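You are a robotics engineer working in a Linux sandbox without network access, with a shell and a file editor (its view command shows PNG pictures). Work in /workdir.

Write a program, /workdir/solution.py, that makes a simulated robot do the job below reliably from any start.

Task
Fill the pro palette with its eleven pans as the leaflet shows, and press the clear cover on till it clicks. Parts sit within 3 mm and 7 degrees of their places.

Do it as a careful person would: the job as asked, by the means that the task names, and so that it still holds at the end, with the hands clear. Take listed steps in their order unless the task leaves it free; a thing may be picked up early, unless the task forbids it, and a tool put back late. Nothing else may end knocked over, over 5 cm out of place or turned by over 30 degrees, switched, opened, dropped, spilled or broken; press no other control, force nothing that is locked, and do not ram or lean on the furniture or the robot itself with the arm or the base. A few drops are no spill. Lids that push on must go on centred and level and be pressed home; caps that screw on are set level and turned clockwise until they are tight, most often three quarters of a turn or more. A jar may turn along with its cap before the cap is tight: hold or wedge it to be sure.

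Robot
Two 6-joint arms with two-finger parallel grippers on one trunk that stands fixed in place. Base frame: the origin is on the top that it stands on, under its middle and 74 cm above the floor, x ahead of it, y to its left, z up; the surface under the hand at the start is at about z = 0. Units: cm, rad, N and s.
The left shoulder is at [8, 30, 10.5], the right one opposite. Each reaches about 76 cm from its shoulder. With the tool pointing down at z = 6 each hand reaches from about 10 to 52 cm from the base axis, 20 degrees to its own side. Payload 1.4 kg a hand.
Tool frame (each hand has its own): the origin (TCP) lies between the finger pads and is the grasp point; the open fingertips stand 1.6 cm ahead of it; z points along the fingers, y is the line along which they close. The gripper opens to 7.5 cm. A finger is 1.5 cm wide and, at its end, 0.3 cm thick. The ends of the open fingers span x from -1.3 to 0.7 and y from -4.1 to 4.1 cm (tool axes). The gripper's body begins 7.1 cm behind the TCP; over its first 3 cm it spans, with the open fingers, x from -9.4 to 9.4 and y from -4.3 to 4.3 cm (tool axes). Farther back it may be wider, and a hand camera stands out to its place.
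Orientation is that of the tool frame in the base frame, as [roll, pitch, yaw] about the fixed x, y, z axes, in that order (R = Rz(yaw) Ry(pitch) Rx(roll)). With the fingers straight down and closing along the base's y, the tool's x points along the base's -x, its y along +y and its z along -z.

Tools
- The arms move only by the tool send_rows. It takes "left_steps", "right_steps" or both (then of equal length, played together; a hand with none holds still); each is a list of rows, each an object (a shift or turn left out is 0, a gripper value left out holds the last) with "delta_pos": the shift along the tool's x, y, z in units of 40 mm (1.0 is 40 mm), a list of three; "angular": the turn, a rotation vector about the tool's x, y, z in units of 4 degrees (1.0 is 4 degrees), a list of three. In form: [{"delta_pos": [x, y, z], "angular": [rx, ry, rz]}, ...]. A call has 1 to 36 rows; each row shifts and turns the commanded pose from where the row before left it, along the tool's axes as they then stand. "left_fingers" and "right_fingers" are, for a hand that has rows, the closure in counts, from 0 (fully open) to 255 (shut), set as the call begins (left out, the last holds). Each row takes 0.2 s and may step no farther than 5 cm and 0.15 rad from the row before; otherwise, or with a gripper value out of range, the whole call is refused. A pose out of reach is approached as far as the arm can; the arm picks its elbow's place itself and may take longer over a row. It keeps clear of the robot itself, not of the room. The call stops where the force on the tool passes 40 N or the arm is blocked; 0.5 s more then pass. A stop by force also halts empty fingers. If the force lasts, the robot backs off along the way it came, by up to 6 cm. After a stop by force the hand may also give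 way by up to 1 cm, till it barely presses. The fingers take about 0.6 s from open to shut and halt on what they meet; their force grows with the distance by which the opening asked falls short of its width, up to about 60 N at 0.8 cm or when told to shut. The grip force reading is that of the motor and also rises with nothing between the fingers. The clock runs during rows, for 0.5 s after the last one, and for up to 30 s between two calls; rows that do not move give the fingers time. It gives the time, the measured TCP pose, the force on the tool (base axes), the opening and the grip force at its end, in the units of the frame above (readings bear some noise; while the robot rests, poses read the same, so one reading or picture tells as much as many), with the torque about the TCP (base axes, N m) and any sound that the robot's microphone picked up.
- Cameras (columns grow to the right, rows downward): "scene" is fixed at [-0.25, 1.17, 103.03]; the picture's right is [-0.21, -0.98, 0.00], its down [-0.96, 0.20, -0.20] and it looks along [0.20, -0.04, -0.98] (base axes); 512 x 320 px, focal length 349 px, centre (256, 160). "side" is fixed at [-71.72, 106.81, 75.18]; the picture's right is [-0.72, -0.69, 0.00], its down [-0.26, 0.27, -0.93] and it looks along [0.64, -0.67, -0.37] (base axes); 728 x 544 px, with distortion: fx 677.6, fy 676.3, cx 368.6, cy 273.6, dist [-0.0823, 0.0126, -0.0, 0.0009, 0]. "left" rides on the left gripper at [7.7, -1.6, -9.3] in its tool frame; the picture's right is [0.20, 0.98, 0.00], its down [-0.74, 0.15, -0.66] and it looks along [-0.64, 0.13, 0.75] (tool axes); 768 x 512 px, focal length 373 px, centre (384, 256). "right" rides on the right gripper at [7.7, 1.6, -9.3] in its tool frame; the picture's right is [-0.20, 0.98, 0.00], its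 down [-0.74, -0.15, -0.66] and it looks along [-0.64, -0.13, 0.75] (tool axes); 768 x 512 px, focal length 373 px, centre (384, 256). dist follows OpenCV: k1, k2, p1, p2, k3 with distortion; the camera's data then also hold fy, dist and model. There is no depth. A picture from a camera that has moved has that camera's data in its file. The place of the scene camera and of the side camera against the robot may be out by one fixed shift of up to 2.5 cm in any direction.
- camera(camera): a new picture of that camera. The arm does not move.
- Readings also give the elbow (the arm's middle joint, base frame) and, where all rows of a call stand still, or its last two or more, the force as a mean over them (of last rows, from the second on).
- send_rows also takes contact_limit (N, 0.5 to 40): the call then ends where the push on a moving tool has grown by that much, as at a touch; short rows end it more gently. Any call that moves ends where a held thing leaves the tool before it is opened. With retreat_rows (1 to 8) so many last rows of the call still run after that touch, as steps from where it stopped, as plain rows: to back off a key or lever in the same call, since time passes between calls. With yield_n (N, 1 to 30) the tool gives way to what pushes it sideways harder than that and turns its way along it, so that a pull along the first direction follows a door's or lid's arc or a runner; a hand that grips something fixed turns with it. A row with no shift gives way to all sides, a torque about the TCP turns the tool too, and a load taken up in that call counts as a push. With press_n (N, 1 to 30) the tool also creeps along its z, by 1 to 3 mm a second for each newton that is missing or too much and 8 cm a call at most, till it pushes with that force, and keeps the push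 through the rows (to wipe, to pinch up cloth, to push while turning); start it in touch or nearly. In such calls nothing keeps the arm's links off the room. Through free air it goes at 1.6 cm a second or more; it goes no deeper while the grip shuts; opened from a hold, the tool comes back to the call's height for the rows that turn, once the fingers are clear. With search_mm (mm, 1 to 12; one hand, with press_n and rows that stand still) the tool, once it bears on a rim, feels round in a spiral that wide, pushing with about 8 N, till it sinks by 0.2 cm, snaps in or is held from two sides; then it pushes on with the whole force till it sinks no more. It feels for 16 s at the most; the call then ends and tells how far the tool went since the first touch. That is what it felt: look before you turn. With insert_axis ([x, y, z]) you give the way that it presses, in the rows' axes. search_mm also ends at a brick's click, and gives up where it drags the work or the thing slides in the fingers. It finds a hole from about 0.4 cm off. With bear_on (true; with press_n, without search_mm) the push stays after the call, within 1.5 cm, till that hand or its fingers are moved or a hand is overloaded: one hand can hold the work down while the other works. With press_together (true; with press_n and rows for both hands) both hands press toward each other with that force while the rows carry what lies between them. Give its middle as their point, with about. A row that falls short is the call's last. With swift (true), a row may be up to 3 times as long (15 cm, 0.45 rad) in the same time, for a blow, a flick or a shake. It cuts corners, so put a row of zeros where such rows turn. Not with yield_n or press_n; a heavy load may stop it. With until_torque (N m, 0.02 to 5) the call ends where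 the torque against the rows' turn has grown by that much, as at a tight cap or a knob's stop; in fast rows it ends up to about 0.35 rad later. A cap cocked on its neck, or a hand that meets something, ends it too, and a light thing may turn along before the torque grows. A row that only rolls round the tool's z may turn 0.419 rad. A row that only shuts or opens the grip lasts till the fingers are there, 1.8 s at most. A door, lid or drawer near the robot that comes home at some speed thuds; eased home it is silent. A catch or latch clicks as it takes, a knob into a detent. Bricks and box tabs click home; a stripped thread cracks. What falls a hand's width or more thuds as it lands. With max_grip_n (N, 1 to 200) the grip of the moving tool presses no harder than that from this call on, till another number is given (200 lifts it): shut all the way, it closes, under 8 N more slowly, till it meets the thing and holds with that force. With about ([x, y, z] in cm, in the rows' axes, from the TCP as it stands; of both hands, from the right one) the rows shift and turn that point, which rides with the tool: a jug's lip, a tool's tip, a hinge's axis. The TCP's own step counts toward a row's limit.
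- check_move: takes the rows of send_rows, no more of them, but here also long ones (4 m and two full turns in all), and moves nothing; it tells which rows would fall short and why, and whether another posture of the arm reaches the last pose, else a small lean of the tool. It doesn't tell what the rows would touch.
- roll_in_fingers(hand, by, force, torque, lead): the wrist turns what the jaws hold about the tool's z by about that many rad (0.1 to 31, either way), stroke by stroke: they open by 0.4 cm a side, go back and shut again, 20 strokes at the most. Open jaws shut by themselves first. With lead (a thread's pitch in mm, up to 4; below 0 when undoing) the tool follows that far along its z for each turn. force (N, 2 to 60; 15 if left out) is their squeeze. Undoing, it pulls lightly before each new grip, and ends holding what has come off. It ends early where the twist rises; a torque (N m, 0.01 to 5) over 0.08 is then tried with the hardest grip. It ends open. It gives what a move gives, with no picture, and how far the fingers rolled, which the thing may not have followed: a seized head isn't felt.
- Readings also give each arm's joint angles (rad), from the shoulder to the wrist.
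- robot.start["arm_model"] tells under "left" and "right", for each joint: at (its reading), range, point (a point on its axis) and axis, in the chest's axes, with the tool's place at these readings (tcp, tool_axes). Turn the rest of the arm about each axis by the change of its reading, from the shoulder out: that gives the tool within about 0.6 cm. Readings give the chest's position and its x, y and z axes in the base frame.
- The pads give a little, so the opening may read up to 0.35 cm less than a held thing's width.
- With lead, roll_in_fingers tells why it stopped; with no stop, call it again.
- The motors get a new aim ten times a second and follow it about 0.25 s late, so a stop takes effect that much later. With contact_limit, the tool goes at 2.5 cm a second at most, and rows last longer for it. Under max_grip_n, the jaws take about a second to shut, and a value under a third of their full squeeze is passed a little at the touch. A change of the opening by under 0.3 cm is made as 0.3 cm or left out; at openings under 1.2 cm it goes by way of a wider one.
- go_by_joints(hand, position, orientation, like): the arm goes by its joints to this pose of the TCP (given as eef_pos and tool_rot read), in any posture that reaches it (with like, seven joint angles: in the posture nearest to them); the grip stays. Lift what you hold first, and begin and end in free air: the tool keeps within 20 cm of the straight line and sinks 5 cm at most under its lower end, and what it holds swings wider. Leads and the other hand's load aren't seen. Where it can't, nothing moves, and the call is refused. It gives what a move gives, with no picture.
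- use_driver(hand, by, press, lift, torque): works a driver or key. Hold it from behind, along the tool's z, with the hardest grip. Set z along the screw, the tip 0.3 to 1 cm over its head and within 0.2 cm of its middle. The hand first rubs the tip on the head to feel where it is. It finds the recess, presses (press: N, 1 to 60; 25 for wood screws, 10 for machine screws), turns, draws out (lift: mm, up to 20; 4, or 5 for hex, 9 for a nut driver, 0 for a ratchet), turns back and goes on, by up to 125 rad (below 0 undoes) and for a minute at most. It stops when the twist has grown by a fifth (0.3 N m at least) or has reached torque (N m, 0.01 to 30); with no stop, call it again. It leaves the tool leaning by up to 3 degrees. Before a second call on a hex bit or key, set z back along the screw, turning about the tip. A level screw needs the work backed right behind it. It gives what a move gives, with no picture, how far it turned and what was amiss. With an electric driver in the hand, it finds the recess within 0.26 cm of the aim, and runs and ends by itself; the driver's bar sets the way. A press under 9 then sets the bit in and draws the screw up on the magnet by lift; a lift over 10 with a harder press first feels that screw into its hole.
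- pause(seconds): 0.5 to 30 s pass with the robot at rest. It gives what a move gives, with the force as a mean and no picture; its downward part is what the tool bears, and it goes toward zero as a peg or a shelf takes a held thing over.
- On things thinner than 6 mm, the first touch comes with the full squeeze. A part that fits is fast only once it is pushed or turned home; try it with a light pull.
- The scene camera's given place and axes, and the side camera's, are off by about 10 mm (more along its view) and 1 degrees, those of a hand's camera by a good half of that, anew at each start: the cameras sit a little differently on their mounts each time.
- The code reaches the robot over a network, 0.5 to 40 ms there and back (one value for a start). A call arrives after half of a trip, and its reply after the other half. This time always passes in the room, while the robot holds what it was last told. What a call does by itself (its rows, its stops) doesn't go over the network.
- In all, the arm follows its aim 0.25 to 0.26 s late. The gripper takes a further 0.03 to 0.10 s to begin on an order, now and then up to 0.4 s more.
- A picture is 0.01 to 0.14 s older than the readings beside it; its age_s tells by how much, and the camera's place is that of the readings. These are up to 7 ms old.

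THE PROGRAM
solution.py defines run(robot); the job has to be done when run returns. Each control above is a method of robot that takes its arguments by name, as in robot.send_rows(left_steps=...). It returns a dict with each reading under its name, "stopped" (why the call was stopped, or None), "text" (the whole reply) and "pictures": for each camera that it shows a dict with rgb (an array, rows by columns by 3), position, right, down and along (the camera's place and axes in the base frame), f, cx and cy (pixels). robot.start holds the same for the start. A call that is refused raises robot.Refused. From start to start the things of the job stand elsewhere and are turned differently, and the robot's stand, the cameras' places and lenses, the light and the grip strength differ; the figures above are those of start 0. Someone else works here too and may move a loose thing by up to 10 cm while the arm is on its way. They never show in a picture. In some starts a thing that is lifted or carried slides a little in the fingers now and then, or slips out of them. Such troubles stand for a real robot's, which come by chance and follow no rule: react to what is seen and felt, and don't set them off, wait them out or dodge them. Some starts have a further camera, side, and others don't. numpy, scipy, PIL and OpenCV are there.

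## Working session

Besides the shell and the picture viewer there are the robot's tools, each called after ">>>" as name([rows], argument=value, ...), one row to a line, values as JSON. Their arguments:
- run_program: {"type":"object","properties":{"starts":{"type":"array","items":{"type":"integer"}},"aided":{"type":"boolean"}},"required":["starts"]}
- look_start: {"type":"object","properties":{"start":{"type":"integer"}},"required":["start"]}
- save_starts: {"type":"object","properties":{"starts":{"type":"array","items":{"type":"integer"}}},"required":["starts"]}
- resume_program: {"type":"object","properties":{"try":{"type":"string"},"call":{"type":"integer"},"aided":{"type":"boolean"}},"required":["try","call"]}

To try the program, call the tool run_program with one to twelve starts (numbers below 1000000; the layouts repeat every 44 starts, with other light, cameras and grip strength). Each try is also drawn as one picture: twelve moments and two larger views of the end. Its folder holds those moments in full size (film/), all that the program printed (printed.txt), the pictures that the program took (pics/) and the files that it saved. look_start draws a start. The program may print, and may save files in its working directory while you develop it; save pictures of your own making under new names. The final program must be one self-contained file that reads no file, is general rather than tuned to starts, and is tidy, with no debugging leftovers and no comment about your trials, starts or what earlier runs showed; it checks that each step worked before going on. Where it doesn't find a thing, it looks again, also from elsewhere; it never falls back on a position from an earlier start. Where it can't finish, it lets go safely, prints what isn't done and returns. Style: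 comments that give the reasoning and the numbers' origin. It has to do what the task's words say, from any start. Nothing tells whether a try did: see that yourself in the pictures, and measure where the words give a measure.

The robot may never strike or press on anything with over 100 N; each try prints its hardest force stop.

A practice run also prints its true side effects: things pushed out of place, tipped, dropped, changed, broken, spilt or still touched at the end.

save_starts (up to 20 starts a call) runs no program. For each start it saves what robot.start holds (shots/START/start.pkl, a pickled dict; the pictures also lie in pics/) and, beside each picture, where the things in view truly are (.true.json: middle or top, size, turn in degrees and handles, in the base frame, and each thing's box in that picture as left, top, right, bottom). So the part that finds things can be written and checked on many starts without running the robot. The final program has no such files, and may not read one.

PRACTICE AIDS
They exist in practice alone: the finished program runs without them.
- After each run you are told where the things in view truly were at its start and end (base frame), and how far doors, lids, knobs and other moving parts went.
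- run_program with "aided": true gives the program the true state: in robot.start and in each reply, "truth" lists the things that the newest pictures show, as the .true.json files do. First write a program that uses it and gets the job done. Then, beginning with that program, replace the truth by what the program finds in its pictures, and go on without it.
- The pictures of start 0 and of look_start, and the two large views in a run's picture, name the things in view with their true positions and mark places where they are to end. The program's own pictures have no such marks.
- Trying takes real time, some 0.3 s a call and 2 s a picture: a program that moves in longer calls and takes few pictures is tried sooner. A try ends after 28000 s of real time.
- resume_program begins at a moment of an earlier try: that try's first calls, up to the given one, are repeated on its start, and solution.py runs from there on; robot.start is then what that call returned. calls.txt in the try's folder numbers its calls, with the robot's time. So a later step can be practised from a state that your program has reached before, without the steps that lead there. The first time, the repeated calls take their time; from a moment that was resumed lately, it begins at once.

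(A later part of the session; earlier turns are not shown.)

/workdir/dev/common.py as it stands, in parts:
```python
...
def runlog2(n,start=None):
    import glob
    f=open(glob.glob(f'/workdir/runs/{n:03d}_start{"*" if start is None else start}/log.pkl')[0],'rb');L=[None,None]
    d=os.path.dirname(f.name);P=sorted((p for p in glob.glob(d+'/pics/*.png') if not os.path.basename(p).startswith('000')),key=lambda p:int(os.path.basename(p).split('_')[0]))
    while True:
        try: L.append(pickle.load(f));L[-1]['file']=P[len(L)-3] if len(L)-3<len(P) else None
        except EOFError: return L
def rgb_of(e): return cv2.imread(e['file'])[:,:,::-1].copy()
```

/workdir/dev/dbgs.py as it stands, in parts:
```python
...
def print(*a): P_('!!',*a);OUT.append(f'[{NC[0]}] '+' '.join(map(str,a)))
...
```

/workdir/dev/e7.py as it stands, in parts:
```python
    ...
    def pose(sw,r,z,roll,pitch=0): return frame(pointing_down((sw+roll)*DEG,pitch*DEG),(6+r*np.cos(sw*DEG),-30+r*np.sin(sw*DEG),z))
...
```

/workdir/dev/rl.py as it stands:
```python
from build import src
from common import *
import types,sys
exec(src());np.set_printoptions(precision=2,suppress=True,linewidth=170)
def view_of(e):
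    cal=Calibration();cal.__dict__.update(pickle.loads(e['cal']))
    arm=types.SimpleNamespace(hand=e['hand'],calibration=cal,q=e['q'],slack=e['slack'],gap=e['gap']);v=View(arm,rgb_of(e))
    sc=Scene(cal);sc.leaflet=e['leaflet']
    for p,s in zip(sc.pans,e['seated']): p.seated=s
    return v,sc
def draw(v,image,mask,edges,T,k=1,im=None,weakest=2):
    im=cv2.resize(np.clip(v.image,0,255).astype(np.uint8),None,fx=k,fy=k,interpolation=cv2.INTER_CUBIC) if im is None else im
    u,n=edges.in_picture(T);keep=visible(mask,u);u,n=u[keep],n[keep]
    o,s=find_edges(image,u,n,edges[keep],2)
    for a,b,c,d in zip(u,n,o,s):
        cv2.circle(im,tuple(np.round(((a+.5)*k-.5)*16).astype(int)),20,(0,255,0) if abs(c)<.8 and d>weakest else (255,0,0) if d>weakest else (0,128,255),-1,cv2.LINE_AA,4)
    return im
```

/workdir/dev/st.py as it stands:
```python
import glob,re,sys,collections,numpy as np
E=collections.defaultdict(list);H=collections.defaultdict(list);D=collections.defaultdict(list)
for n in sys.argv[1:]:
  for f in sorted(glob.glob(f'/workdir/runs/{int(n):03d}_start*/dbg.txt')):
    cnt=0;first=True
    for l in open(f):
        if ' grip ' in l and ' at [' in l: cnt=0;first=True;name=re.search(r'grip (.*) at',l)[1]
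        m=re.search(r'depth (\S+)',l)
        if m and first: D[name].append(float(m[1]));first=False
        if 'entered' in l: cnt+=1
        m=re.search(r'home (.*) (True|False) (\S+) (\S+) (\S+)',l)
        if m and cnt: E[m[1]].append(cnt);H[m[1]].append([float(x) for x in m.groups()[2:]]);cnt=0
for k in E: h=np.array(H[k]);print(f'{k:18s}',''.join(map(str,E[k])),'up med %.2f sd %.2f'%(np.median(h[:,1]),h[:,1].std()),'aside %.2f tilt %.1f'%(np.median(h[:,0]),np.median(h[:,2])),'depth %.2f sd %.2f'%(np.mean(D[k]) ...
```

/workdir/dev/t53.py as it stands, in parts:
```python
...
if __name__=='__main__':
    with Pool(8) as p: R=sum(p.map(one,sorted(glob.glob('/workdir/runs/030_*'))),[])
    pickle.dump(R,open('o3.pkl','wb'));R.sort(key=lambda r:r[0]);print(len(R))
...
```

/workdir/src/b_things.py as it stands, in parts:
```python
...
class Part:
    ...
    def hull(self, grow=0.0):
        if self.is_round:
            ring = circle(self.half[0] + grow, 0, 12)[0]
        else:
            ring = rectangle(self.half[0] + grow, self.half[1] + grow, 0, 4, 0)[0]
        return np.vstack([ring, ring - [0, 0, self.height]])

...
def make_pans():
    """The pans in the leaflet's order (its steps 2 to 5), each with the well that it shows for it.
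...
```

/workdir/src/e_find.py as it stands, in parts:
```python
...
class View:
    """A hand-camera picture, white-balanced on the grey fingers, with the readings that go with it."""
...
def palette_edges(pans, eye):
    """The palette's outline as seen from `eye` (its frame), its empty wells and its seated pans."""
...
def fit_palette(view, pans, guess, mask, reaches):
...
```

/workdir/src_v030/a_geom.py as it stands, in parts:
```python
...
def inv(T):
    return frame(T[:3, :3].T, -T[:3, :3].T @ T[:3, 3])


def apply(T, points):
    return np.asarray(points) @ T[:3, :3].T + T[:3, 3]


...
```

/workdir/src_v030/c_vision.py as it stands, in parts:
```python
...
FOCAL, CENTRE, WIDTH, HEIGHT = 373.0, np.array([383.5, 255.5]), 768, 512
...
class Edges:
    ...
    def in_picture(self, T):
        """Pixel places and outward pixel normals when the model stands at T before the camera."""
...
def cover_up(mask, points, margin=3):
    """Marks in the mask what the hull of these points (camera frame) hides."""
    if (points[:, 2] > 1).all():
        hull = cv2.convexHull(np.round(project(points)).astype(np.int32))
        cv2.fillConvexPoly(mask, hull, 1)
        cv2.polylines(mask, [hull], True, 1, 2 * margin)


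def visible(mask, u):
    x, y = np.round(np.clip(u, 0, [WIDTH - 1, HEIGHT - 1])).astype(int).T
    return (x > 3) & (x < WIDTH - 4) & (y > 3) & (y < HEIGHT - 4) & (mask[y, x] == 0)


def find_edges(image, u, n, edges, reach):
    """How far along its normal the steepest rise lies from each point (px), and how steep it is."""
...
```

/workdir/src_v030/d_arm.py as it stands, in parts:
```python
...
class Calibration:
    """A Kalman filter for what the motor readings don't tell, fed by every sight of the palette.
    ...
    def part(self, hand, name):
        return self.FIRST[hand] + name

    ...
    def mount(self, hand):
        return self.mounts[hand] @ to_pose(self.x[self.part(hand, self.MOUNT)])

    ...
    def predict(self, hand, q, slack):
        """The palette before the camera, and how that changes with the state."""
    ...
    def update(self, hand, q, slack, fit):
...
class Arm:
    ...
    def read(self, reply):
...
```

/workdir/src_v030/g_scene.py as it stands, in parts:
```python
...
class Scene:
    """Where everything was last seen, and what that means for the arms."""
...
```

```bash
cd /workdir/dev && head -20 t48.py; cat build.py; cat > t55.py <<'E'
from common import *
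import glob,sys,types
from multiprocessing import Pool
def mod(d):
    g={};exec(''.join(open(f).read() for f in sorted(glob.glob(f'/workdir/{d}/*.py'))),g);return types.SimpleNamespace(**g)
M=[mod(d) for d in sys.argv[2:]]
def one(d):
    n,s=os.path.basename(d).split('_start');L=runlog2(int(n),s);out=[]
    for e in L[2:]:
        if 'cal' not in e or e['held']=='cover': continue
        r=[]
        for m in M:
            cal=m.Calibration();cal.__dict__.update(pickle.loads(e['cal']))
            if cal.palette_guess is None: break
            guess=cal.predict(e['hand'],e['q'],e['slack'])[0]
            if np.linalg.norm(guess[:3,3])>24: break
            v=m.View(types.SimpleNamespace(hand=e['hand'],calibration=cal,q=e['q'],slack=e['slack'],gap=e['gap']),rgb_of(e));sc=m.Scene(cal)
            for p,x in zip(sc.pans,e['seated']): p.seated=x
            mask=v.mask.copy();part=next((p for p in sc.parts if p.name==e['held']),None)
            if part is not None: m.cover_up(mask,m.apply(m.inv(cal.mount(v.hand))@e['hold'],part.hull(.15)))
            fit=m.fit_palette(v,sc.pans,guess,mask,(7,4,2,2))
            foot=np.full(3,9.)
            if part is not None: foot=m.apply(m.inv(fit.pose@part.seat)@m.inv(cal.mount(v.hand))@e['hold'],[0,0,-part.height])+[0,0,part.height]
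            r.append([fit.match,fit.seen,sum(e['seated']),*foot])
        else: out.append(r)
    return out
if __name__=='__main__':
    np.set_printoptions(precision=2,suppress=True,linewidth=170)
    with Pool(2) as p: R=np.array(sum(p.map(one,sorted(glob.glob(f'/workdir/runs/{sys.argv[1]}_*'))),[]))
    R=R[R[:,0,1]>120]
    for k in range(0,12,2):
        S=R[(R[:,0,2]>=k)&(R[:,0,2]<k+2)];print(k,len(S),S[:,:,0].mean(0),np.percentile(S[:,:,0],5,axis=0))
    S=R[R[:,-1,5]<.3];print(S[:,:,3:].reshape(len(S),-1))
E
python t55.py 030 src_v030 src
```

```text
import sys,pickle,types,numpy as np,glob
def mod(d):
    g={};exec(''.join(open(f).read() for f in sorted(glob.glob(f'/workdir/{d}/[a-d]*.py'))),g);return types.SimpleNamespace(**g)
np.set_printoptions(precision=2,suppress=True,linewidth=170)
R=pickle.load(open('replay.pkl','rb'));q0=np.array([.009,.44,1.328,1.384,1.56,.016])
def replay(M,D,setup=None):
    c=M.Calibration();c.mounts=D['mounts'];Q={'left':q0,'right':q0}
    if setup: setup(c)
    if hasattr(c,'anchor'):
        for h in Q: c.anchor(h,q0)
        tool=c.tool
    else: tool=lambda h,q,s:M.forward(h,q+c.error(h,q,s))
    corr=[];sur=[];pe=[];n=0;ge=[]
    for e in D['looks']:
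        h=e['hand'];st=(h,e['q'],e['slack']);c.moved(h,e['q']-Q[h]);c.moved(h,np.zeros(6)+.01);Q[h]=e['q']
        if e['fit']:
            f=types.SimpleNamespace(**e['fit'])
            if c.palette_guess is None: c.place_palette(tool(*st)@c.mount(h)@f.pose)
            s=c.surprise(*st,f);b=M.inv(c.palette)@tool(*st)
            if s>7:
import sys,glob
def src(upto='z'): return ''.join(open(f).read() for f in sorted(glob.glob('/workdir/src/*.py')) if f.split('/')[-1][0]<=upto)
if __name__=='__main__':
    s=src(sys.argv[2] if len(sys.argv)>2 else 'z')
    if len(sys.argv)>1 and sys.argv[1]!='-': s+='\n\n'+open(sys.argv[1]).read()
    open('/workdir/solution.py','w').write(s);print(len(s.split('\n')),'lines')
0 95 [0.9  0.93] [0.78 0.82]
2 89 [0.92 0.95] [0.83 0.83]
4 98 [0.94 0.96] [0.86 0.88]
6 101 [0.88 0.95] [0.66 0.85]
8 101 [0.87 0.92] [0.74 0.79]
10 87 [0.9  0.92] [0.83 0.85]
[[ 0.03  0.03  0.21  0.03  0.03  0.21]
 [-0.16 -0.03  0.25 -0.05  0.    0.11]
 [-0.01  0.04  0.2   0.06 -0.05  0.14]
 [ 0.05 -0.02  0.23  0.05 -0.03  0.22]
 [-0.02 -0.03  0.24 -0.02 -0.01  0.24]
 [ 0.03  0.04  0.18  0.05  0.02  0.14]
 [ 0.    0.05  0.09  0.    0.05  0.1 ]
 [-0.07 -0.01  0.17  0.02 -0.01  0.14]
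 [-0.03 -0.02  0.16 -0.   -0.03  0.15]
 [-0.09 -0.04  0.26 -0.02 -0.01  0.17]
 [-0.    0.01  0.21  0.01  0.01  0.24]
 [-0.02  0.07  0.28 -0.02  0.07  0.3 ]
 [ 0.01  0.07  0.25  0.01  0.07  0.26]
 [-0.05 -0.01  0.22 -0.04  0.01  0.23]]
```

```bash
cd /workdir/dev && cat > t56.py <<'E'
from rl import *
import glob
from multiprocessing import Pool
def one(d):
    n,s=os.path.basename(d).split('_start');L=runlog2(int(n),s);out=[]
    for e in L[2:]:
        if 'cal' not in e or e['held']=='cover': continue
        v,sc=view_of(e);cal=v.calibration;mask=v.mask.copy()
        if not sc.has_palette: continue
        part=next((p for p in sc.parts if p.name==e['held']),None)
        if part is not None: cover_up(mask,apply(inv(cal.mount(v.hand))@e['hold'],part.hull(.15)))
        guess=cal.predict(v.hand,v.q,v.slack)[0]
        if np.linalg.norm(guess[:3,3])>24: continue
        fit=fit_palette(v,sc.pans,guess,mask,(7,4,2,2))
        if fit.match<.85 or fit.seen<170: continue
        T=fit.pose;eye=inv(T)[:3,3];E=palette_edges(sc.pans,eye);m2=np.zeros_like(mask)
        for p in sc.pans:
            if p.seated: cover_up(m2,apply(T@p.seat,p.hull(.1)))
        cls=np.r_[np.full(len(E.points)-440,-1),np.repeat([i+11*p.seated for i,p in enumerate(sc.pans)],40)]
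        u,nn=E.in_picture(T);keep=visible(mask,u)&(visible(m2,u)|(E.points[:,2]>0))
        E,u,nn,cls=E[keep],u[keep],nn[keep],cls[keep]
        o,st=find_edges(v.image,u,nn,E,3);ok=(st>v.light/100)&(np.abs(o)<2.2)
        P=apply(T,E.points);grad=FOCAL/P[:,2:]*np.c_[nn,-(nn*P[:,:2]).sum(1)/P[:,2]]@T[:3,:3]
        out.append(np.c_[cls,o,grad,(grad*E.out).sum(1)][ok])
    return out
if __name__=='__main__':
    with Pool(2) as p: R=np.vstack(sum(p.map(one,sorted(glob.glob('/workdir/runs/030_*'))),[]))
    names=[p.name[:6] for p in make_pans()]
    for c in range(22):
        S=R[R[:,0]==c];A=np.c_[S[:,2:6],np.ones(len(S))];w=np.ones(len(S))
        A4=A[:,:4]
        for _ in range(4):
            x=np.linalg.lstsq(A4*w[:,None],S[:,1]*w,rcond=None)[0];r=S[:,1]-A4@x;w=1/np.sqrt(1+(r/.6)**2)
        print(('well ','pan  ')[c//11],names[c%11].ljust(7),len(S),'dx dy dz dr (mm)',x*10,'res',np.median(np.abs(r)).round(2))
E
python t56.py
```

```text
well  highli  809 dx dy dz dr (mm) [-0.   -0.03  0.04  0.01] res 0.08
well  contou  1684 dx dy dz dr (mm) [-0.02 -0.01  0.05  0.03] res 0.1
well  face p  2505 dx dy dz dr (mm) [ 0.02  0.02  0.   -0.  ] res 0.14
well  orange  3814 dx dy dz dr (mm) [0.   0.02 0.06 0.03] res 0.09
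well  pink l  5822 dx dy dz dr (mm) [-0.01  0.01  0.03  0.03] res 0.1
well  red li  7100 dx dy dz dr (mm) [-0.01 -0.    0.03  0.04] res 0.11
well  green   7857 dx dy dz dr (mm) [-0.01 -0.01  0.    0.01] res 0.1
well  purple  8127 dx dy dz dr (mm) [ 0.    0.   -0.01  0.01] res 0.1
well  teal s  6861 dx dy dz dr (mm) [-0.01  0.    0.02  0.01] res 0.1
well  yellow  9572 dx dy dz dr (mm) [0.01 0.02 0.04 0.  ] res 0.1
well  blue s  12499 dx dy dz dr (mm) [0.01 0.   0.02 0.  ] res 0.1
pan   highli  10219 dx dy dz dr (mm) [ 0.12 -0.21 -0.19 -0.12] res 0.43
pan   contou  9882 dx dy dz dr (mm) [-0.06 -0.2   0.16 -0.24] res 0.38
pan   face p  10506 dx dy dz dr (mm) [-0.18 -0.05  0.26 -0.14] res 0.5
pan   orange  9294 dx dy dz dr (mm) [ 0.05 -0.07  0.07 -0.03] res 0.49
pan   pink l  9095 dx dy dz dr (mm) [-0.18  0.09  0.12  0.08] res 0.46
pan   red li  7160 dx dy dz dr (mm) [ 0.28 -0.16 -0.05 -0.05] res 0.43
pan   green   6442 dx dy dz dr (mm) [ 0.13  0.    0.1  -0.19] res 0.47
pan   purple  5195 dx dy dz dr (mm) [-0.19 -0.04 -0.03 -0.24] res 0.6
pan   teal s  3004 dx dy dz dr (mm) [ 0.07 -0.1   0.19 -0.36] res 0.49
pan   yellow  2678 dx dy dz dr (mm) [-0.03 -0.12 -0.1  -0.14] res 0.49
pan   blue s  1603 dx dy dz dr (mm) [-0.14 -0.03  0.06 -0.21] res 0.53
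```

```bash
cd /workdir/dev && python build.py dbg.py
```

```text
2111 lines
```

>>> run_program(starts=[179,181,182,183,184,185,186,187,188,189,190,191], aided=true)

```text
start 179: the program ran to its end; ended at 580 s after 327 calls; force stops 0; side effects: none; picture: runs/032_start179/film.png
truly, at the start (base frame, cm): face powder pan middle [2.2, -11.5, 0.7], turned 154.0 degrees; contour pan middle [41.3, -31.9, 1.5], turned -3.0 degrees; highlighter pan middle [41.4, -21.7, 1.5], turned -90.0 degrees; red lip pan middle [35.9, 14.5, 0.7], turned -137.0 degrees; pink lip pan middle [39.1, -5.0, 1.5], turned 171.0 degrees; orange lip pan middle [36.5, -26.7, 1.5], turned -54.0 degrees; teal shadow pan middle [23.4, -4.8, 1.5], turned 28.0 degrees; purple shadow pan middle [20.3, 8.3, 1.2], turned -23.0 degrees; green shadow pan middle [43.3, 15.6, 0.7], turned 164.0 degrees; blue shadow pan middle [32.8, -7.1, 1.5], turned -57.0 degrees; yellow shadow pan middle [35.9, 3.1, 1.5], turned 83.0 degrees; palette cover middle [34.6, -43.5, 2.5], turned -5.0 degrees; beige work board middle [31.6, -20.5, 0.7], turned -90.0 degrees; pro palette middle [26.6, -20.5, 1.8], turned -90.0 degrees; palette leaflet middle [59.5, -23.8, 13.3], turned -87.0 degrees
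truly, at the end (base frame, cm): face powder pan middle [29.6, -14.2, 2.9], turned 170.0 degrees; contour pan middle [30.7, -20.7, 2.9], turned 90.0 degrees; highlighter pan middle [30.7, -26.9, 2.9], turned -90.0 degrees; red lip pan middle [26.6, -19.5, 2.9], turned 90.0 degrees; pink lip pan middle [26.6, -23.8, 2.9], turned 90.0 degrees; orange lip pan middle [26.6, -28.1, 2.9], turned -90.0 degrees; teal shadow pan middle [22.4, -12.9, 2.9], turned -2.0 degrees; purple shadow pan middle [22.5, -16.7, 2.9], turned -68.0 degrees; green shadow pan middle [22.4, -20.5, 2.9], turned 45.0 degrees; blue shadow pan middle [22.4, -24.3, 2.9], turned -101.0 degrees; yellow shadow pan middle [22.3, -28.1, 2.9], turned -22.0 degrees; palette cover middle [26.6, -20.5, 3.9], turned 90.0 degrees; pro palette middle [26.6, -20.5, 1.8], turned -90.0 degrees; beige work board middle [31.6, -20.5, 0.7], turned -90.0 degrees; palette leaflet middle [59.5, -23.8, 13.3], turned -87.0 degrees
[327] The palette is filled and its cover has clicked on.
[327] cpu 37 pictures 89

start 181: the program ran to its end; ended at 650 s after 353 calls; force stops 0; side effects: none; picture: runs/032_start181/film.png
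truly, at the start (base frame, cm): face powder pan middle [40.7, -0.5, 1.5], turned 155.0 degrees; contour pan middle [55.7, 12.6, 0.7], turned -67.0 degrees; highlighter pan middle [37.6, -8.7, 1.5], turned -13.0 degrees; red lip pan middle [33.7, 2.6, 1.5], turned 145.0 degrees; pink lip pan middle [44.4, -10.7, 1.5], turned 112.0 degrees; orange lip pan middle [26.3, 13.9, 1.5], turned 123.0 degrees; teal shadow pan middle [34.8, 27.9, 0.7], turned -26.0 degrees; purple shadow pan middle [3.1, 16.4, 0.7], turned 42.0 degrees; green shadow pan middle [9.4, 6.7, 0.7], turned 120.0 degrees; blue shadow pan middle [19.3, 24.7, 0.7], turned -77.0 degrees; yellow shadow pan middle [29.4, 25.4, 0.7], turned 155.0 degrees; palette cover middle [29.9, -33.4, 2.5], turned 94.0 degrees; beige work board middle [31.6, -10.5, 0.7], turned -90.0 degrees; palette leaflet middle [59.3, -13.4, 13.3], turned -92.0 degrees; pro palette middle [26.6, -10.5, 1.8], turned -90.0 degrees
truly, at the end (base frame, cm): face powder pan middle [29.6, -4.2, 2.9], turned 125.0 degrees; contour pan middle [30.7, -10.7, 2.9], turned -90.0 degrees; highlighter pan middle [30.7, -16.9, 2.9], turned 90.0 degrees; red lip pan middle [26.6, -9.5, 2.9], turned 90.0 degrees; pink lip pan middle [26.6, -13.8, 2.9], turned 1.0 degrees; orange lip pan middle [26.6, -18.1, 2.9], turned 0.0 degrees; teal shadow pan middle [22.3, -2.9, 2.9], turned -85.0 degrees; purple shadow pan middle [22.3, -6.7, 2.9], turned -124.0 degrees; green shadow pan middle [22.4, -10.5, 2.9], turned 75.0 degrees; blue shadow pan middle [22.4, -14.2, 2.9], turned 88.0 degrees; yellow shadow pan middle [22.4, -18.1, 2.9], turned 51.0 degrees; palette cover middle [26.6, -10.5, 3.9], turned 90.0 degrees; pro palette middle [26.6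, -10.5, 1.8], turned -90.0 degrees; beige work board middle [31.6, -10.5, 0.7], turned -90.0 degrees; palette leaflet middle [59.3, -13.4, 13.3], turned -92.0 degrees
[353] The palette is filled and its cover has clicked on.
[353] cpu 35 pictures 94

start 182: the program ran to its end; ended at 623 s after 339 calls; force stops 0; side effects: none; picture: runs/032_start182/film.png
truly, at the start (base frame, cm): face powder pan middle [36.9, -0.5, 1.5], turned 81.0 degrees; contour pan middle [22.8, 17.6, 0.7], turned -62.0 degrees; highlighter pan middle [33.4, -16.4, 1.5], turned 28.0 degrees; red lip pan middle [45.9, 12.3, 0.7], turned 103.0 degrees; pink lip pan middle [36.6, -9.2, 1.5], turned 170.0 degrees; orange lip pan middle [16.5, 16.9, 0.7], turned 48.0 degrees; teal shadow pan middle [23.4, -1.4, 1.5], turned -141.0 degrees; purple shadow pan middle [0.5, 12.1, 0.7], turned 108.0 degrees; green shadow pan middle [33.6, 21.3, 0.7], turned 113.0 degrees; blue shadow pan middle [30.1, 1.5, 1.5], turned -152.0 degrees; yellow shadow pan middle [6.4, 8.9, 0.7], turned 50.0 degrees; palette cover middle [28.0, -44.1, 2.5], turned -98.0 degrees; palette leaflet middle [53.2, -15.8, 13.3], turned -92.0 degrees; beige work board middle [26.6, -15.5, 0.7], turned -90.0 degrees; pro palette middle [21.6, -15.5, 1.8], turned -90.0 degrees
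truly, at the end (base frame, cm): face powder pan middle [24.6, -9.2, 2.9], turned 66.0 degrees; contour pan middle [25.7, -15.7, 2.9], turned -90.0 degrees; highlighter pan middle [25.6, -21.9, 2.9], turned 90.0 degrees; red lip pan middle [21.6, -14.5, 2.9], turned 0.0 degrees; pink lip pan middle [21.6, -18.8, 2.9], turned 90.0 degrees; orange lip pan middle [21.6, -23.1, 2.9], turned 0.0 degrees; teal shadow pan middle [17.4, -7.9, 2.9], turned -141.0 degrees; purple shadow pan middle [17.4, -11.7, 2.9], turned 48.0 degrees; green shadow pan middle [17.4, -15.5, 2.9], turned 23.0 degrees; blue shadow pan middle [17.3, -19.3, 2.9], turned 162.0 degrees; yellow shadow pan middle [17.4, -23.1, 2.9], turned -39.0 degrees; palette cover middle [21.6, -15.5, 3.9], turned -90.0 degrees; beige work board middle [26.6, -15.5, 0.7], turned -90.0 degrees; pro palette middle [21.6, -15.5, 1.8], turned -90.0 degrees; palette leaflet middle [53.2, -15.8, 13.3], turned -92.0 degrees
[339] The palette is filled and its cover has clicked on.
[339] cpu 41 pictures 92

start 183: the program ran to its end; ended at 612 s after 339 calls; force stops 0; side effects: none; picture: runs/032_start183/film.png
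truly, at the start (base frame, cm): face powder pan middle [29.7, 16.1, 0.7], turned -98.0 degrees; contour pan middle [23.7, 5.5, 1.5], turned -75.0 degrees; highlighter pan middle [37.6, -20.1, 1.5], turned 4.0 degrees; red lip pan middle [9.9, 4.0, 0.7], turned 52.0 degrees; pink lip pan middle [44.9, -3.9, 1.5], turned -123.0 degrees; orange lip pan middle [17.4, 16.1, 0.7], turned -13.0 degrees; teal shadow pan middle [23.6, -1.1, 1.5], turned -32.0 degrees; purple shadow pan middle [50.5, 7.8, 0.7], turned 102.0 degrees; green shadow pan middle [38.3, 11.6, 0.7], turned -75.0 degrees; blue shadow pan middle [13.5, -2.0, 0.7], turned -101.0 degrees; yellow shadow pan middle [37.0, -11.5, 1.5], turned 58.0 degrees; palette cover middle [24.3, -45.2, 2.5], turned 50.0 degrees; beige work board middle [31.6, -20.5, 0.7], turned -90.0 degrees; pro palette middle [26.6, -20.5, 1.8], turned -90.0 degrees; palette leaflet middle [59.7, -21.1, 13.3], turned -87.0 degrees
truly, at the end (base frame, cm): face powder pan middle [29.6, -14.2, 2.9], turned -159.0 degrees; contour pan middle [30.7, -20.7, 2.9], turned -90.0 degrees; highlighter pan middle [30.7, -26.9, 2.9], turned 90.0 degrees; red lip pan middle [26.6, -19.5, 2.9], turned 0.0 degrees; pink lip pan middle [26.6, -23.8, 2.9], turned 90.0 degrees; orange lip pan middle [26.6, -28.1, 2.9], turned 0.0 degrees; teal shadow pan middle [22.4, -12.9, 2.9], turned -63.0 degrees; purple shadow pan middle [22.4, -16.7, 2.9], turned -33.0 degrees; green shadow pan middle [22.4, -20.5, 2.9], turned 166.0 degrees; blue shadow pan middle [22.4, -24.3, 2.9], turned -177.0 degrees; yellow shadow pan middle [22.4, -28.1, 2.9], turned 28.0 degrees; palette cover middle [26.6, -20.5, 3.9], turned 90.0 degrees; pro palette middle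 [26.6, -20.5, 1.8], turned -90.0 degrees; beige work board middle [31.6, -20.5, 0.7], turned -90.0 degrees; palette leaflet middle [59.7, -21.1, 13.3], turned -87.0 degrees
[339] The palette is filled and its cover has clicked on.
[339] cpu 39 pictures 91

start 184: the program ran to its end; ended at 640 s after 358 calls; force stops 0; side effects: none; picture: runs/032_start184/film.png
truly, at the start (base frame, cm): face powder pan middle [42.4, -2.5, 1.5], turned 150.0 degrees; contour pan middle [41.8, 7.4, 1.5], turned 116.0 degrees; highlighter pan middle [38.9, -24.6, 1.5], turned 2.0 degrees; red lip pan middle [32.9, -7.4, 1.5], turned 168.0 degrees; pink lip pan middle [44.8, -9.8, 1.5], turned -170.0 degrees; orange lip pan middle [29.0, 8.4, 1.2], turned 178.0 degrees; teal shadow pan middle [12.5, 3.5, 0.7], turned -82.0 degrees; purple shadow pan middle [8.2, 11.7, 0.7], turned -152.0 degrees; green shadow pan middle [38.9, 13.3, 0.7], turned 83.0 degrees; blue shadow pan middle [21.7, 14.6, 0.7], turned 163.0 degrees; yellow shadow pan middle [20.1, 2.0, 1.5], turned 159.0 degrees; palette cover middle [29.9, -48.0, 2.5], turned -150.0 degrees; beige work board middle [31.6, -20.5, 0.7], turned -90.0 degrees; pro palette middle [26.6, -20.5, 1.8], turned -90.0 degrees; palette leaflet middle [59.4, -17.5, 13.3], turned -94.0 degrees
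truly, at the end (base frame, cm): face powder pan middle [29.6, -14.2, 2.9], turned 136.0 degrees; contour pan middle [30.7, -20.7, 2.9], turned 90.0 degrees; highlighter pan middle [30.7, -26.9, 2.9], turned -90.0 degrees; red lip pan middle [26.6, -19.5, 2.9], turned 90.0 degrees; pink lip pan middle [26.6, -23.8, 2.9], turned -180.0 degrees; orange lip pan middle [26.6, -28.0, 2.9], turned 90.0 degrees; teal shadow pan middle [22.3, -12.9, 2.9], turned -127.0 degrees; purple shadow pan middle [22.4, -16.7, 2.9], turned -151.0 degrees; green shadow pan middle [22.4, -20.5, 2.9], turned -38.0 degrees; blue shadow pan middle [22.3, -24.3, 2.9], turned -17.0 degrees; yellow shadow pan middle [22.4, -28.1, 2.9], turned 84.0 degrees; palette cover middle [26.6, -20.5, 3.9], turned -90.0 degrees; pro palette middle [26.6, -20.5, 1.8], turned -90.0 degrees; beige work board middle [31.6, -20.5, 0.7], turned -90.0 degrees; palette leaflet middle [59.4, -17.5, 13.3], turned -94.0 degrees
[358] The palette is filled and its cover has clicked on.
[358] cpu 39 pictures 96

start 185: the program ran to its end; ended at 687 s after 350 calls; force stops 0; side effects: none; picture: runs/032_start185/film.png
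truly, at the start (base frame, cm): face powder pan middle [35.4, 11.7, 1.5], turned 149.0 degrees; contour pan middle [14.7, 11.1, 1.5], turned 51.0 degrees; highlighter pan middle [36.2, -5.3, 1.5], turned -81.0 degrees; red lip pan middle [29.1, 29.2, 0.7], turned 167.0 degrees; pink lip pan middle [32.0, -15.6, 1.5], turned 162.0 degrees; orange lip pan middle [27.2, 10.6, 1.5], turned 92.0 degrees; teal shadow pan middle [26.2, 16.3, 1.5], turned 44.0 degrees; purple shadow pan middle [15.3, 23.0, 1.3], turned -151.0 degrees; green shadow pan middle [4.0, 13.4, 0.7], turned 64.0 degrees; blue shadow pan middle [18.9, 17.6, 1.5], turned -164.0 degrees; yellow shadow pan middle [18.4, 30.8, 0.7], turned -90.0 degrees; palette cover middle [29.7, -25.9, 2.5], turned -180.0 degrees; palette leaflet middle [54.5, -8.0, 13.3], turned -94.0 degrees; beige work board middle [26.6, -5.5, 0.7], turned -90.0 degrees; pro palette middle [21.6, -5.5, 1.8], turned -90.0 degrees
truly, at the end (base frame, cm): face powder pan middle [24.6, 0.8, 2.9], turned 134.0 degrees; contour pan middle [25.7, -5.8, 2.9], turned 90.0 degrees; highlighter pan middle [25.7, -11.9, 2.9], turned -90.0 degrees; red lip pan middle [21.6, -4.5, 2.9], turned 91.0 degrees; pink lip pan middle [21.6, -8.8, 2.9], turned -90.0 degrees; orange lip pan middle [21.6, -13.1, 2.9], turned 0.0 degrees; teal shadow pan middle [17.4, 2.1, 2.9], turned 14.0 degrees; purple shadow pan middle [17.4, -1.8, 2.9], turned -111.0 degrees; green shadow pan middle [17.4, -5.5, 2.9], turned 64.0 degrees; blue shadow pan middle [17.4, -9.3, 2.9], turned 152.0 degrees; yellow shadow pan middle [17.4, -13.1, 2.9], turned 166.0 degrees; palette cover middle [21.6, -5.5, 3.9], turned 90.0 degrees; beige work board middle [26.6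, -5.5, 0.7], turned -90.0 degrees; pro palette middle [21.6, -5.5, 1.8], turned -90.0 degrees; palette leaflet middle [54.5, -8.0, 13.3], turned -94.0 degrees
[194] Setback: no way to grip the purple shadow pan was found
[350] The palette is filled and its cover has clicked on.
[350] cpu 62 pictures 100

start 186: the program ran to its end; ended at 649 s after 369 calls; force stops 0; side effects: none; picture: runs/032_start186/film.png
truly, at the start (base frame, cm): face powder pan middle [41.9, 10.8, 1.5], turned -41.0 degrees; contour pan middle [39.4, -1.3, 1.5], turned -172.0 degrees; highlighter pan middle [36.2, -9.7, 1.5], turned -97.0 degrees; red lip pan middle [28.7, 15.2, 1.5], turned 25.0 degrees; pink lip pan middle [43.0, -16.7, 1.5], turned -77.0 degrees; orange lip pan middle [22.1, 6.9, 1.5], turned 103.0 degrees; teal shadow pan middle [31.3, 6.9, 1.5], turned 134.0 degrees; purple shadow pan middle [9.0, 15.8, 0.7], turned 9.0 degrees; green shadow pan middle [22.7, 14.8, 1.5], turned -162.0 degrees; blue shadow pan middle [21.7, 22.4, 0.7], turned 27.0 degrees; yellow shadow pan middle [32.5, 21.9, 0.7], turned 59.0 degrees; palette cover middle [25.8, -31.6, 2.5], turned -166.0 degrees; beige work board middle [31.6, -10.5, 0.7], turned -90.0 degrees; pro palette middle [26.6, -10.5, 1.8], turned -90.0 degrees; palette leaflet middle [59.4, -11.8, 13.3], turned -89.0 degrees
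truly, at the end (base frame, cm): face powder pan middle [29.5, -4.2, 2.9], turned -1.0 degrees; contour pan middle [30.7, -10.7, 2.9], turned 90.0 degrees; highlighter pan middle [30.7, -16.9, 2.9], turned -90.0 degrees; red lip pan middle [26.6, -9.5, 2.9], turned 90.0 degrees; pink lip pan middle [26.6, -13.7, 2.9], turned -90.0 degrees; orange lip pan middle [26.6, -18.1, 2.9], turned 1.0 degrees; teal shadow pan middle [22.4, -2.9, 2.9], turned 119.0 degrees; purple shadow pan middle [22.4, -6.6, 2.9], turned 9.0 degrees; green shadow pan middle [22.4, -10.4, 2.9], turned -132.0 degrees; blue shadow pan middle [22.4, -14.3, 2.9], turned -62.0 degrees; yellow shadow pan middle [22.4, -18.1, 2.9], turned -46.0 degrees; palette cover middle [26.6, -10.5, 3.9], turned -90.0 degrees; pro palette middle [26.6, -10.5, 1.8], turned -90.0 degrees; beige work board middle [31.6, -10.5, 0.7], turned -90.0 degrees; palette leaflet middle [59.4, -11.8, 13.3], turned -89.0 degrees
[369] The palette is filled and its cover has clicked on.
[369] cpu 42 pictures 95

start 187: the program ran to its end; ended at 613 s after 342 calls; force stops 0; side effects: none; picture: runs/032_start187/film.png
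truly, at the start (base frame, cm): face powder pan middle [28.0, -5.2, 1.5], turned 57.0 degrees; contour pan middle [46.6, 13.2, 0.7], turned -145.0 degrees; highlighter pan middle [38.8, -22.1, 1.5], turned 57.0 degrees; red lip pan middle [37.6, 7.2, 1.5], turned 101.0 degrees; pink lip pan middle [41.4, -29.3, 1.5], turned -90.0 degrees; orange lip pan middle [28.4, 2.6, 1.5], turned -40.0 degrees; teal shadow pan middle [14.5, 1.6, 0.7], turned 101.0 degrees; purple shadow pan middle [12.3, 10.6, 0.7], turned -65.0 degrees; green shadow pan middle [39.6, 13.2, 0.7], turned -124.0 degrees; blue shadow pan middle [41.7, -12.0, 1.5], turned -119.0 degrees; yellow shadow pan middle [20.4, 11.9, 0.7], turned -10.0 degrees; palette cover middle [28.7, -44.0, 2.5], turned -62.0 degrees; beige work board middle [31.6, -20.5, 0.7], turned -90.0 degrees; palette leaflet middle [57.5, -23.9, 13.3], turned -90.0 degrees; pro palette middle [26.6, -20.5, 1.8], turned -90.0 degrees
truly, at the end (base frame, cm): face powder pan middle [29.5, -14.2, 2.9], turned 42.0 degrees; contour pan middle [30.7, -20.6, 2.9], turned 90.0 degrees; highlighter pan middle [30.7, -26.9, 2.9], turned 90.0 degrees; red lip pan middle [26.5, -19.5, 2.9], turned 90.0 degrees; pink lip pan middle [26.6, -23.8, 2.9], turned -90.0 degrees; orange lip pan middle [26.5, -28.1, 2.9], turned -90.0 degrees; teal shadow pan middle [22.4, -12.9, 2.9], turned 72.0 degrees; purple shadow pan middle [22.4, -16.7, 2.9], turned -111.0 degrees; green shadow pan middle [22.4, -20.5, 2.9], turned 130.0 degrees; blue shadow pan middle [22.4, -24.3, 2.9], turned -149.0 degrees; yellow shadow pan middle [22.4, -28.0, 2.9], turned -9.0 degrees; palette cover middle [26.6, -20.5, 3.9], turned -90.0 degrees; pro palette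 middle [26.6, -20.5, 1.8], turned -90.0 degrees; beige work board middle [31.6, -20.5, 0.7], turned -90.0 degrees; palette leaflet middle [57.5, -23.9, 13.3], turned -90.0 degrees
[342] The palette is filled and its cover has clicked on.
[342] cpu 42 pictures 97

start 188: the program ran to its end; ended at 597 s after 327 calls; force stops 0; side effects: none; picture: runs/032_start188/film.png
truly, at the start (base frame, cm): face powder pan middle [43.0, -4.7, 1.5], turned 16.0 degrees; contour pan middle [9.8, -1.2, 0.7], turned -8.0 degrees; highlighter pan middle [41.4, -21.7, 1.5], turned -90.0 degrees; red lip pan middle [8.2, 7.7, 0.7], turned 11.0 degrees; pink lip pan middle [44.5, -40.6, 1.5], turned -179.0 degrees; orange lip pan middle [46.4, 5.6, 1.2], turned 32.0 degrees; teal shadow pan middle [44.4, -32.4, 1.5], turned 111.0 degrees; purple shadow pan middle [37.9, 13.0, 0.7], turned -97.0 degrees; green shadow pan middle [28.7, 15.8, 0.7], turned -49.0 degrees; blue shadow pan middle [19.7, 8.8, 1.1], turned -63.0 degrees; yellow shadow pan middle [34.5, 2.6, 1.5], turned -152.0 degrees; palette cover middle [24.4, -45.4, 2.4], turned 17.0 degrees; beige work board middle [31.6, -20.5, 0.7], turned -90.0 degrees; pro palette middle [26.6, -20.5, 1.8], turned -90.0 degrees; palette leaflet middle [59.3, -24.0, 13.3], turned -87.0 degrees
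truly, at the end (base frame, cm): face powder pan middle [29.6, -14.2, 2.9], turned -74.0 degrees; contour pan middle [30.7, -20.7, 2.9], turned 90.0 degrees; highlighter pan middle [30.7, -26.9, 2.9], turned -90.0 degrees; red lip pan middle [26.6, -19.5, 2.9], turned -90.0 degrees; pink lip pan middle [26.6, -23.7, 2.9], turned -90.0 degrees; orange lip pan middle [26.6, -28.1, 2.9], turned 0.0 degrees; teal shadow pan middle [22.4, -12.9, 2.9], turned -143.0 degrees; purple shadow pan middle [22.3, -16.7, 2.9], turned -157.0 degrees; green shadow pan middle [22.4, -20.5, 2.9], turned -169.0 degrees; blue shadow pan middle [22.4, -24.3, 2.9], turned -79.0 degrees; yellow shadow pan middle [22.4, -28.1, 2.9], turned 89.0 degrees; palette cover middle [26.6, -20.5, 3.9], turned 90.0 degrees; pro palette middle [26.6, -20.5, 1.8], turned -90.0 degrees; beige work board middle [31.6, -20.5, 0.7], turned -90.0 degrees; palette leaflet middle [59.3, -24.0, 13.3], turned -87.0 degrees
[327] The palette is filled and its cover has clicked on.
[327] cpu 35 pictures 91

start 189: the program ran to its end; ended at 584 s after 320 calls; force stops 0; side effects: none; picture: runs/032_start189/film.png
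truly, at the start (base frame, cm): face powder pan middle [35.5, 2.4, 1.5], turned -37.0 degrees; contour pan middle [41.4, -13.0, 1.5], turned -90.0 degrees; highlighter pan middle [40.5, -22.1, 1.5], turned -173.0 degrees; red lip pan middle [16.9, 8.7, 1.1], turned -1.0 degrees; pink lip pan middle [45.3, -34.5, 1.5], turned 178.0 degrees; orange lip pan middle [51.6, 7.9, 0.7], turned -179.0 degrees; teal shadow pan middle [37.5, 12.1, 0.7], turned -35.0 degrees; purple shadow pan middle [22.8, 10.4, 0.7], turned 13.0 degrees; green shadow pan middle [31.8, 14.5, 0.7], turned 16.0 degrees; blue shadow pan middle [26.5, 0.1, 1.5], turned -36.0 degrees; yellow shadow pan middle [28.1, -7.1, 1.5], turned -3.0 degrees; palette cover middle [31.6, -40.5, 2.5], turned -180.0 degrees; beige work board middle [31.6, -20.5, 0.7], turned -90.0 degrees; pro palette middle [26.6, -20.5, 1.8], turned -90.0 degrees; palette leaflet middle [58.9, -20.4, 13.3], turned -89.0 degrees
truly, at the end (base frame, cm): face powder pan middle [29.5, -14.2, 2.9], turned -112.0 degrees; contour pan middle [30.7, -20.7, 2.9], turned -90.0 degrees; highlighter pan middle [30.7, -26.9, 2.9], turned 90.0 degrees; red lip pan middle [26.6, -19.5, 2.9], turned -90.0 degrees; pink lip pan middle [26.5, -23.7, 2.9], turned -90.0 degrees; orange lip pan middle [26.6, -28.1, 2.9], turned 0.0 degrees; teal shadow pan middle [22.4, -12.8, 2.9], turned -65.0 degrees; purple shadow pan middle [22.4, -16.7, 2.9], turned 28.0 degrees; green shadow pan middle [22.4, -20.5, 2.9], turned -90.0 degrees; blue shadow pan middle [22.4, -24.3, 2.9], turned -96.0 degrees; yellow shadow pan middle [22.4, -28.1, 2.9], turned -48.0 degrees; palette cover middle [26.6, -20.5, 3.9], turned -90.0 degrees; pro palette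 middle [26.6, -20.5, 1.8], turned -90.0 degrees; beige work board middle [31.6, -20.5, 0.7], turned -90.0 degrees; palette leaflet middle [58.9, -20.4, 13.3], turned -89.0 degrees
[320] The palette is filled and its cover has clicked on.
[320] cpu 32 pictures 86

start 190: the program ran to its end; ended at 582 s after 329 calls; force stops 0; side effects: none; picture: runs/032_start190/film.png
truly, at the start (base frame, cm): face powder pan middle [47.2, 16.6, 0.7], turned 174.0 degrees; contour pan middle [23.8, 21.2, 0.7], turned 77.0 degrees; highlighter pan middle [38.9, -17.0, 1.5], turned 93.0 degrees; red lip pan middle [39.2, -5.8, 1.5], turned 86.0 degrees; pink lip pan middle [43.8, -5.8, 1.5], turned -149.0 degrees; orange lip pan middle [49.7, 8.9, 0.7], turned -147.0 degrees; teal shadow pan middle [15.4, 6.5, 0.7], turned -45.0 degrees; purple shadow pan middle [30.9, 1.0, 1.5], turned -176.0 degrees; green shadow pan middle [44.2, -13.6, 1.5], turned -93.0 degrees; blue shadow pan middle [43.6, 3.1, 1.5], turned -97.0 degrees; yellow shadow pan middle [8.1, 6.4, 0.7], turned -107.0 degrees; palette cover middle [28.3, -38.9, 2.5], turned -158.0 degrees; beige work board middle [31.6, -15.5, 0.7], turned -90.0 degrees; palette leaflet middle [57.8, -17.1, 13.3], turned -90.0 degrees; pro palette middle [26.6, -15.5, 1.8], turned -90.0 degrees
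truly, at the end (base frame, cm): face powder pan middle [29.6, -9.1, 2.9], turned 144.0 degrees; contour pan middle [30.7, -15.7, 2.9], turned 90.0 degrees; highlighter pan middle [30.7, -21.9, 2.9], turned 90.0 degrees; red lip pan middle [26.6, -14.5, 2.9], turned 89.0 degrees; pink lip pan middle [26.6, -18.8, 2.9], turned 90.0 degrees; orange lip pan middle [26.6, -23.1, 2.9], turned 90.0 degrees; teal shadow pan middle [22.4, -7.9, 2.9], turned -30.0 degrees; purple shadow pan middle [22.3, -11.7, 2.9], turned -176.0 degrees; green shadow pan middle [22.3, -15.5, 2.9], turned -153.0 degrees; blue shadow pan middle [22.4, -19.3, 2.9], turned 112.0 degrees; yellow shadow pan middle [22.4, -23.1, 2.9], turned 178.0 degrees; palette cover middle [26.6, -15.5, 3.9], turned -90.0 degrees; pro palette middle [26.6, -15.5, 1.8], turned -90.0 degrees; beige work board middle [31.6, -15.5, 0.7], turned -90.0 degrees; palette leaflet middle [57.8, -17.1, 13.3], turned -90.0 degrees
[329] The palette is filled and its cover has clicked on.
[329] cpu 33 pictures 90

start 191: the program ran to its end; ended at 655 s after 361 calls; force stops 0; side effects: none; picture: runs/032_start191/film.png
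truly, at the start (base frame, cm): face powder pan middle [42.4, -2.7, 1.5], turned -178.0 degrees; contour pan middle [42.3, -10.0, 1.5], turned -134.0 degrees; highlighter pan middle [41.4, -21.7, 1.5], turned -90.0 degrees; red lip pan middle [49.2, 9.1, 0.7], turned 43.0 degrees; pink lip pan middle [39.0, -33.7, 1.5], turned -80.0 degrees; orange lip pan middle [37.4, 14.3, 0.7], turned -127.0 degrees; teal shadow pan middle [30.7, -4.9, 1.5], turned -49.0 degrees; purple shadow pan middle [29.1, 8.0, 1.3], turned -103.0 degrees; green shadow pan middle [22.2, -2.1, 1.5], turned -65.0 degrees; blue shadow pan middle [11.0, 0.4, 0.7], turned -122.0 degrees; yellow shadow pan middle [16.5, -3.0, 1.1], turned -141.0 degrees; palette cover middle [25.6, -42.8, 2.5], turned 94.0 degrees; beige work board middle [31.6, -20.5, 0.7], turned -90.0 degrees; pro palette middle [26.6, -20.5, 1.8], turned -90.0 degrees; palette leaflet middle [59.1, -21.3, 13.3], turned -87.0 degrees
truly, at the end (base frame, cm): face powder pan middle [29.6, -14.2, 2.9], turned 77.0 degrees; contour pan middle [30.7, -20.7, 2.9], turned -90.0 degrees; highlighter pan middle [30.6, -26.9, 2.9], turned -90.0 degrees; red lip pan middle [26.6, -19.5, 2.9], turned -90.0 degrees; pink lip pan middle [26.6, -23.8, 2.9], turned -90.0 degrees; orange lip pan middle [26.6, -28.1, 2.9], turned 90.0 degrees; teal shadow pan middle [22.4, -12.9, 2.9], turned -49.0 degrees; purple shadow pan middle [22.4, -16.7, 2.9], turned -130.0 degrees; green shadow pan middle [22.4, -20.5, 2.9], turned -95.0 degrees; blue shadow pan middle [22.4, -24.3, 2.9], turned 164.0 degrees; yellow shadow pan middle [22.3, -28.1, 2.9], turned 157.0 degrees; palette cover middle [26.6, -20.5, 3.9], turned 90.0 degrees; pro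 palette middle [26.6, -20.5, 1.8], turned -90.0 degrees; beige work board middle [31.6, -20.5, 0.7], turned -90.0 degrees; palette leaflet middle [59.1, -21.3, 13.3], turned -87.0 degrees
[361] The palette is filled and its cover has clicked on.
[361] cpu 41 pictures 102
```

```bash
cd /workdir/dev; python st.py 30 | tail -5; python st.py 32 | tail -5; grep -B22 -A12 "no way to grip" ../runs/032_start185/dbg.txt | cut -c1-160
```

```text
purple shadow pan  111111111111 up med 0.03 sd 0.05 aside 0.05 tilt 0.4 depth 0.75 sd 0.15
teal shadow pan    111211111211 up med -0.01 sd 0.08 aside 0.06 tilt 0.2 depth 0.69 sd 0.12
yellow shadow pan  111112121131 up med -0.02 sd 0.06 aside 0.05 tilt 0.8 depth 0.73 sd 0.13
blue shadow pan    111111211141 up med 0.00 sd 0.03 aside 0.06 tilt 0.3 depth 0.77 sd 0.10
cover              11111111111 up med -0.03 sd 0.02 aside 0.01 tilt 0.1 depth -0.21 sd 0.11
purple shadow pan  111111111121 up med -0.01 sd 0.02 aside 0.04 tilt 0.4 depth 0.67 sd 0.14
teal shadow pan    121111211111 up med -0.03 sd 0.04 aside 0.05 tilt 0.2 depth 0.67 sd 0.12
yellow shadow pan  111111111111 up med -0.05 sd 0.02 aside 0.04 tilt 0.7 depth 0.75 sd 0.12
blue shadow pan    111111111111 up med 0.01 sd 0.02 aside 0.04 tilt 0.3 depth 0.75 sd 0.17
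cover              111111111111 up med -0.03 sd 0.02 aside 0.02 tilt 0.2 depth -0.30 sd 0.22
[167] look 50 l [ 4.  13.3  6.9]  - 
[170] look 51 l [ 3.9 13.4  2.5]  - 
[170]       pre green shadow pan expect 0.61 seen 0.55 match 1.00 d [-0.06 -0.05  0.06] x -0.12 y -0.06 tilt 0.4
[171]       shut gap 2.66
[174] look 52 l [17.3 -5.2  7.8] pal 0.98/278 s1.3 corr 0.03 0.0 held d 0.12 0.4 depth 0.59 aside 0.09 up 3.32 tilt 0.8 turn 0.0
[176] look 53 l [17.2 -5.4  5.5] pal 0.99/242 s1.2 corr 0.04 0.0 held d 0.01 0.2 depth 0.60 aside 0.11 up 1.08 tilt 0.5 turn 0.0
[178]       trim 1 miss mm [0.2 0.2] height 0.43
[179]       entered green shadow pan aside 0.05 up 0.04 stretch 1.000
[182] look 54 l [17.1 -5.5  7. ] pal 0.88/323 s1.5 corr 0.05 0.1 
[182]    home green shadow pan True 0.03 0.00 0.6 0.0
[182] grip purple shadow pan at [14.8 23.1  1.6] tilt 35 left pitch -50 gap 4.4 cost 6.2 relay cpu 27
[184] look 55 l [17.1 24.   7.4]  - 
[184] grip purple shadow pan at [15.3 23.3  1.7] tilt 10 left pitch 0 gap 4.4 cost 0.0 direct cpu 29
[186] look 56 l [16.  23.4  7. ]  - 
[186] grip purple shadow pan at [15.1 23.4  1.8] tilt 32 left pitch -36 gap 4.4 cost 3.2 relay cpu 33
[188] look 57 l [15.2 24.   6.8]  - 
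[188] grip purple shadow pan at [15.1 23.4  1.8] tilt 22 left pitch -22 gap 4.4 cost 1.2 direct cpu 36
[190] look 58 l [15.7 26.3  7.2]  - 
[190] grip purple shadow pan at [15.2 23.4  1.9] tilt 26 left pitch -8 gap 3.3 cost 2.2 direct cpu 38
[192] look 59 l [12.9 22.5  7.2]  - 
[192] grip purple shadow pan at [15.3 23.5  1.8] tilt 32 left pitch -29 gap 4.4 cost 2.1 relay cpu 41
[194] look 60 l [15.8 24.4  7.1]  - 
[194] !! Setback: no way to grip the purple shadow pan was found
[194] grip purple shadow pan at [15.1 23.4  1.8] tilt 27 left pitch -50 gap 4.4 cost 6.2 relay cpu 46
[196] look 61 l [17.2 23.2  7. ]  - 
[196] grip purple shadow pan at [15.3 23.3  1.7] tilt 17 left pitch -8 gap 4.4 cost 0.2 direct cpu 48
[198] look 62 l [16.1 21.7  6.8]  - 
[198] grip purple shadow pan at [15.2 23.3  1.8] tilt 24 left pitch 0 gap 4.4 cost 0.0 direct cpu 50
[200] look 63 l [14.9 21.1  6.9]  - 
[203] look 64 l [15.1 23.   2.7]  - 
[203]       pre purple shadow pan expect 0.49 seen 0.66 match 1.00 d [-0.01 -0.   -0.06] x -0.08 y 0.04 tilt 17.7
[204]       shut gap 2.78
[207] look 65 l [17.3 -1.6  7.5] pal 0.98/252 s2.3 corr 0.06 0.2 held d 0.16 17.7 depth 0.78 aside 0.45 up 3.15 tilt 18.2 turn 0.0
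[209] look 66 l [9.7 2.  7.5] pal 1.00/132 s1.9 corr 0.04 0.2 held d 0.01 0.4 depth 0.76 aside 8.59 up 3.05 tilt 1.0 turn 0.0
[213] grip purple shadow pan at [9.5 1.8 1.4] tilt 0 right pitch 0 gap 4.4 cost 0.0 direct cpu 52
```

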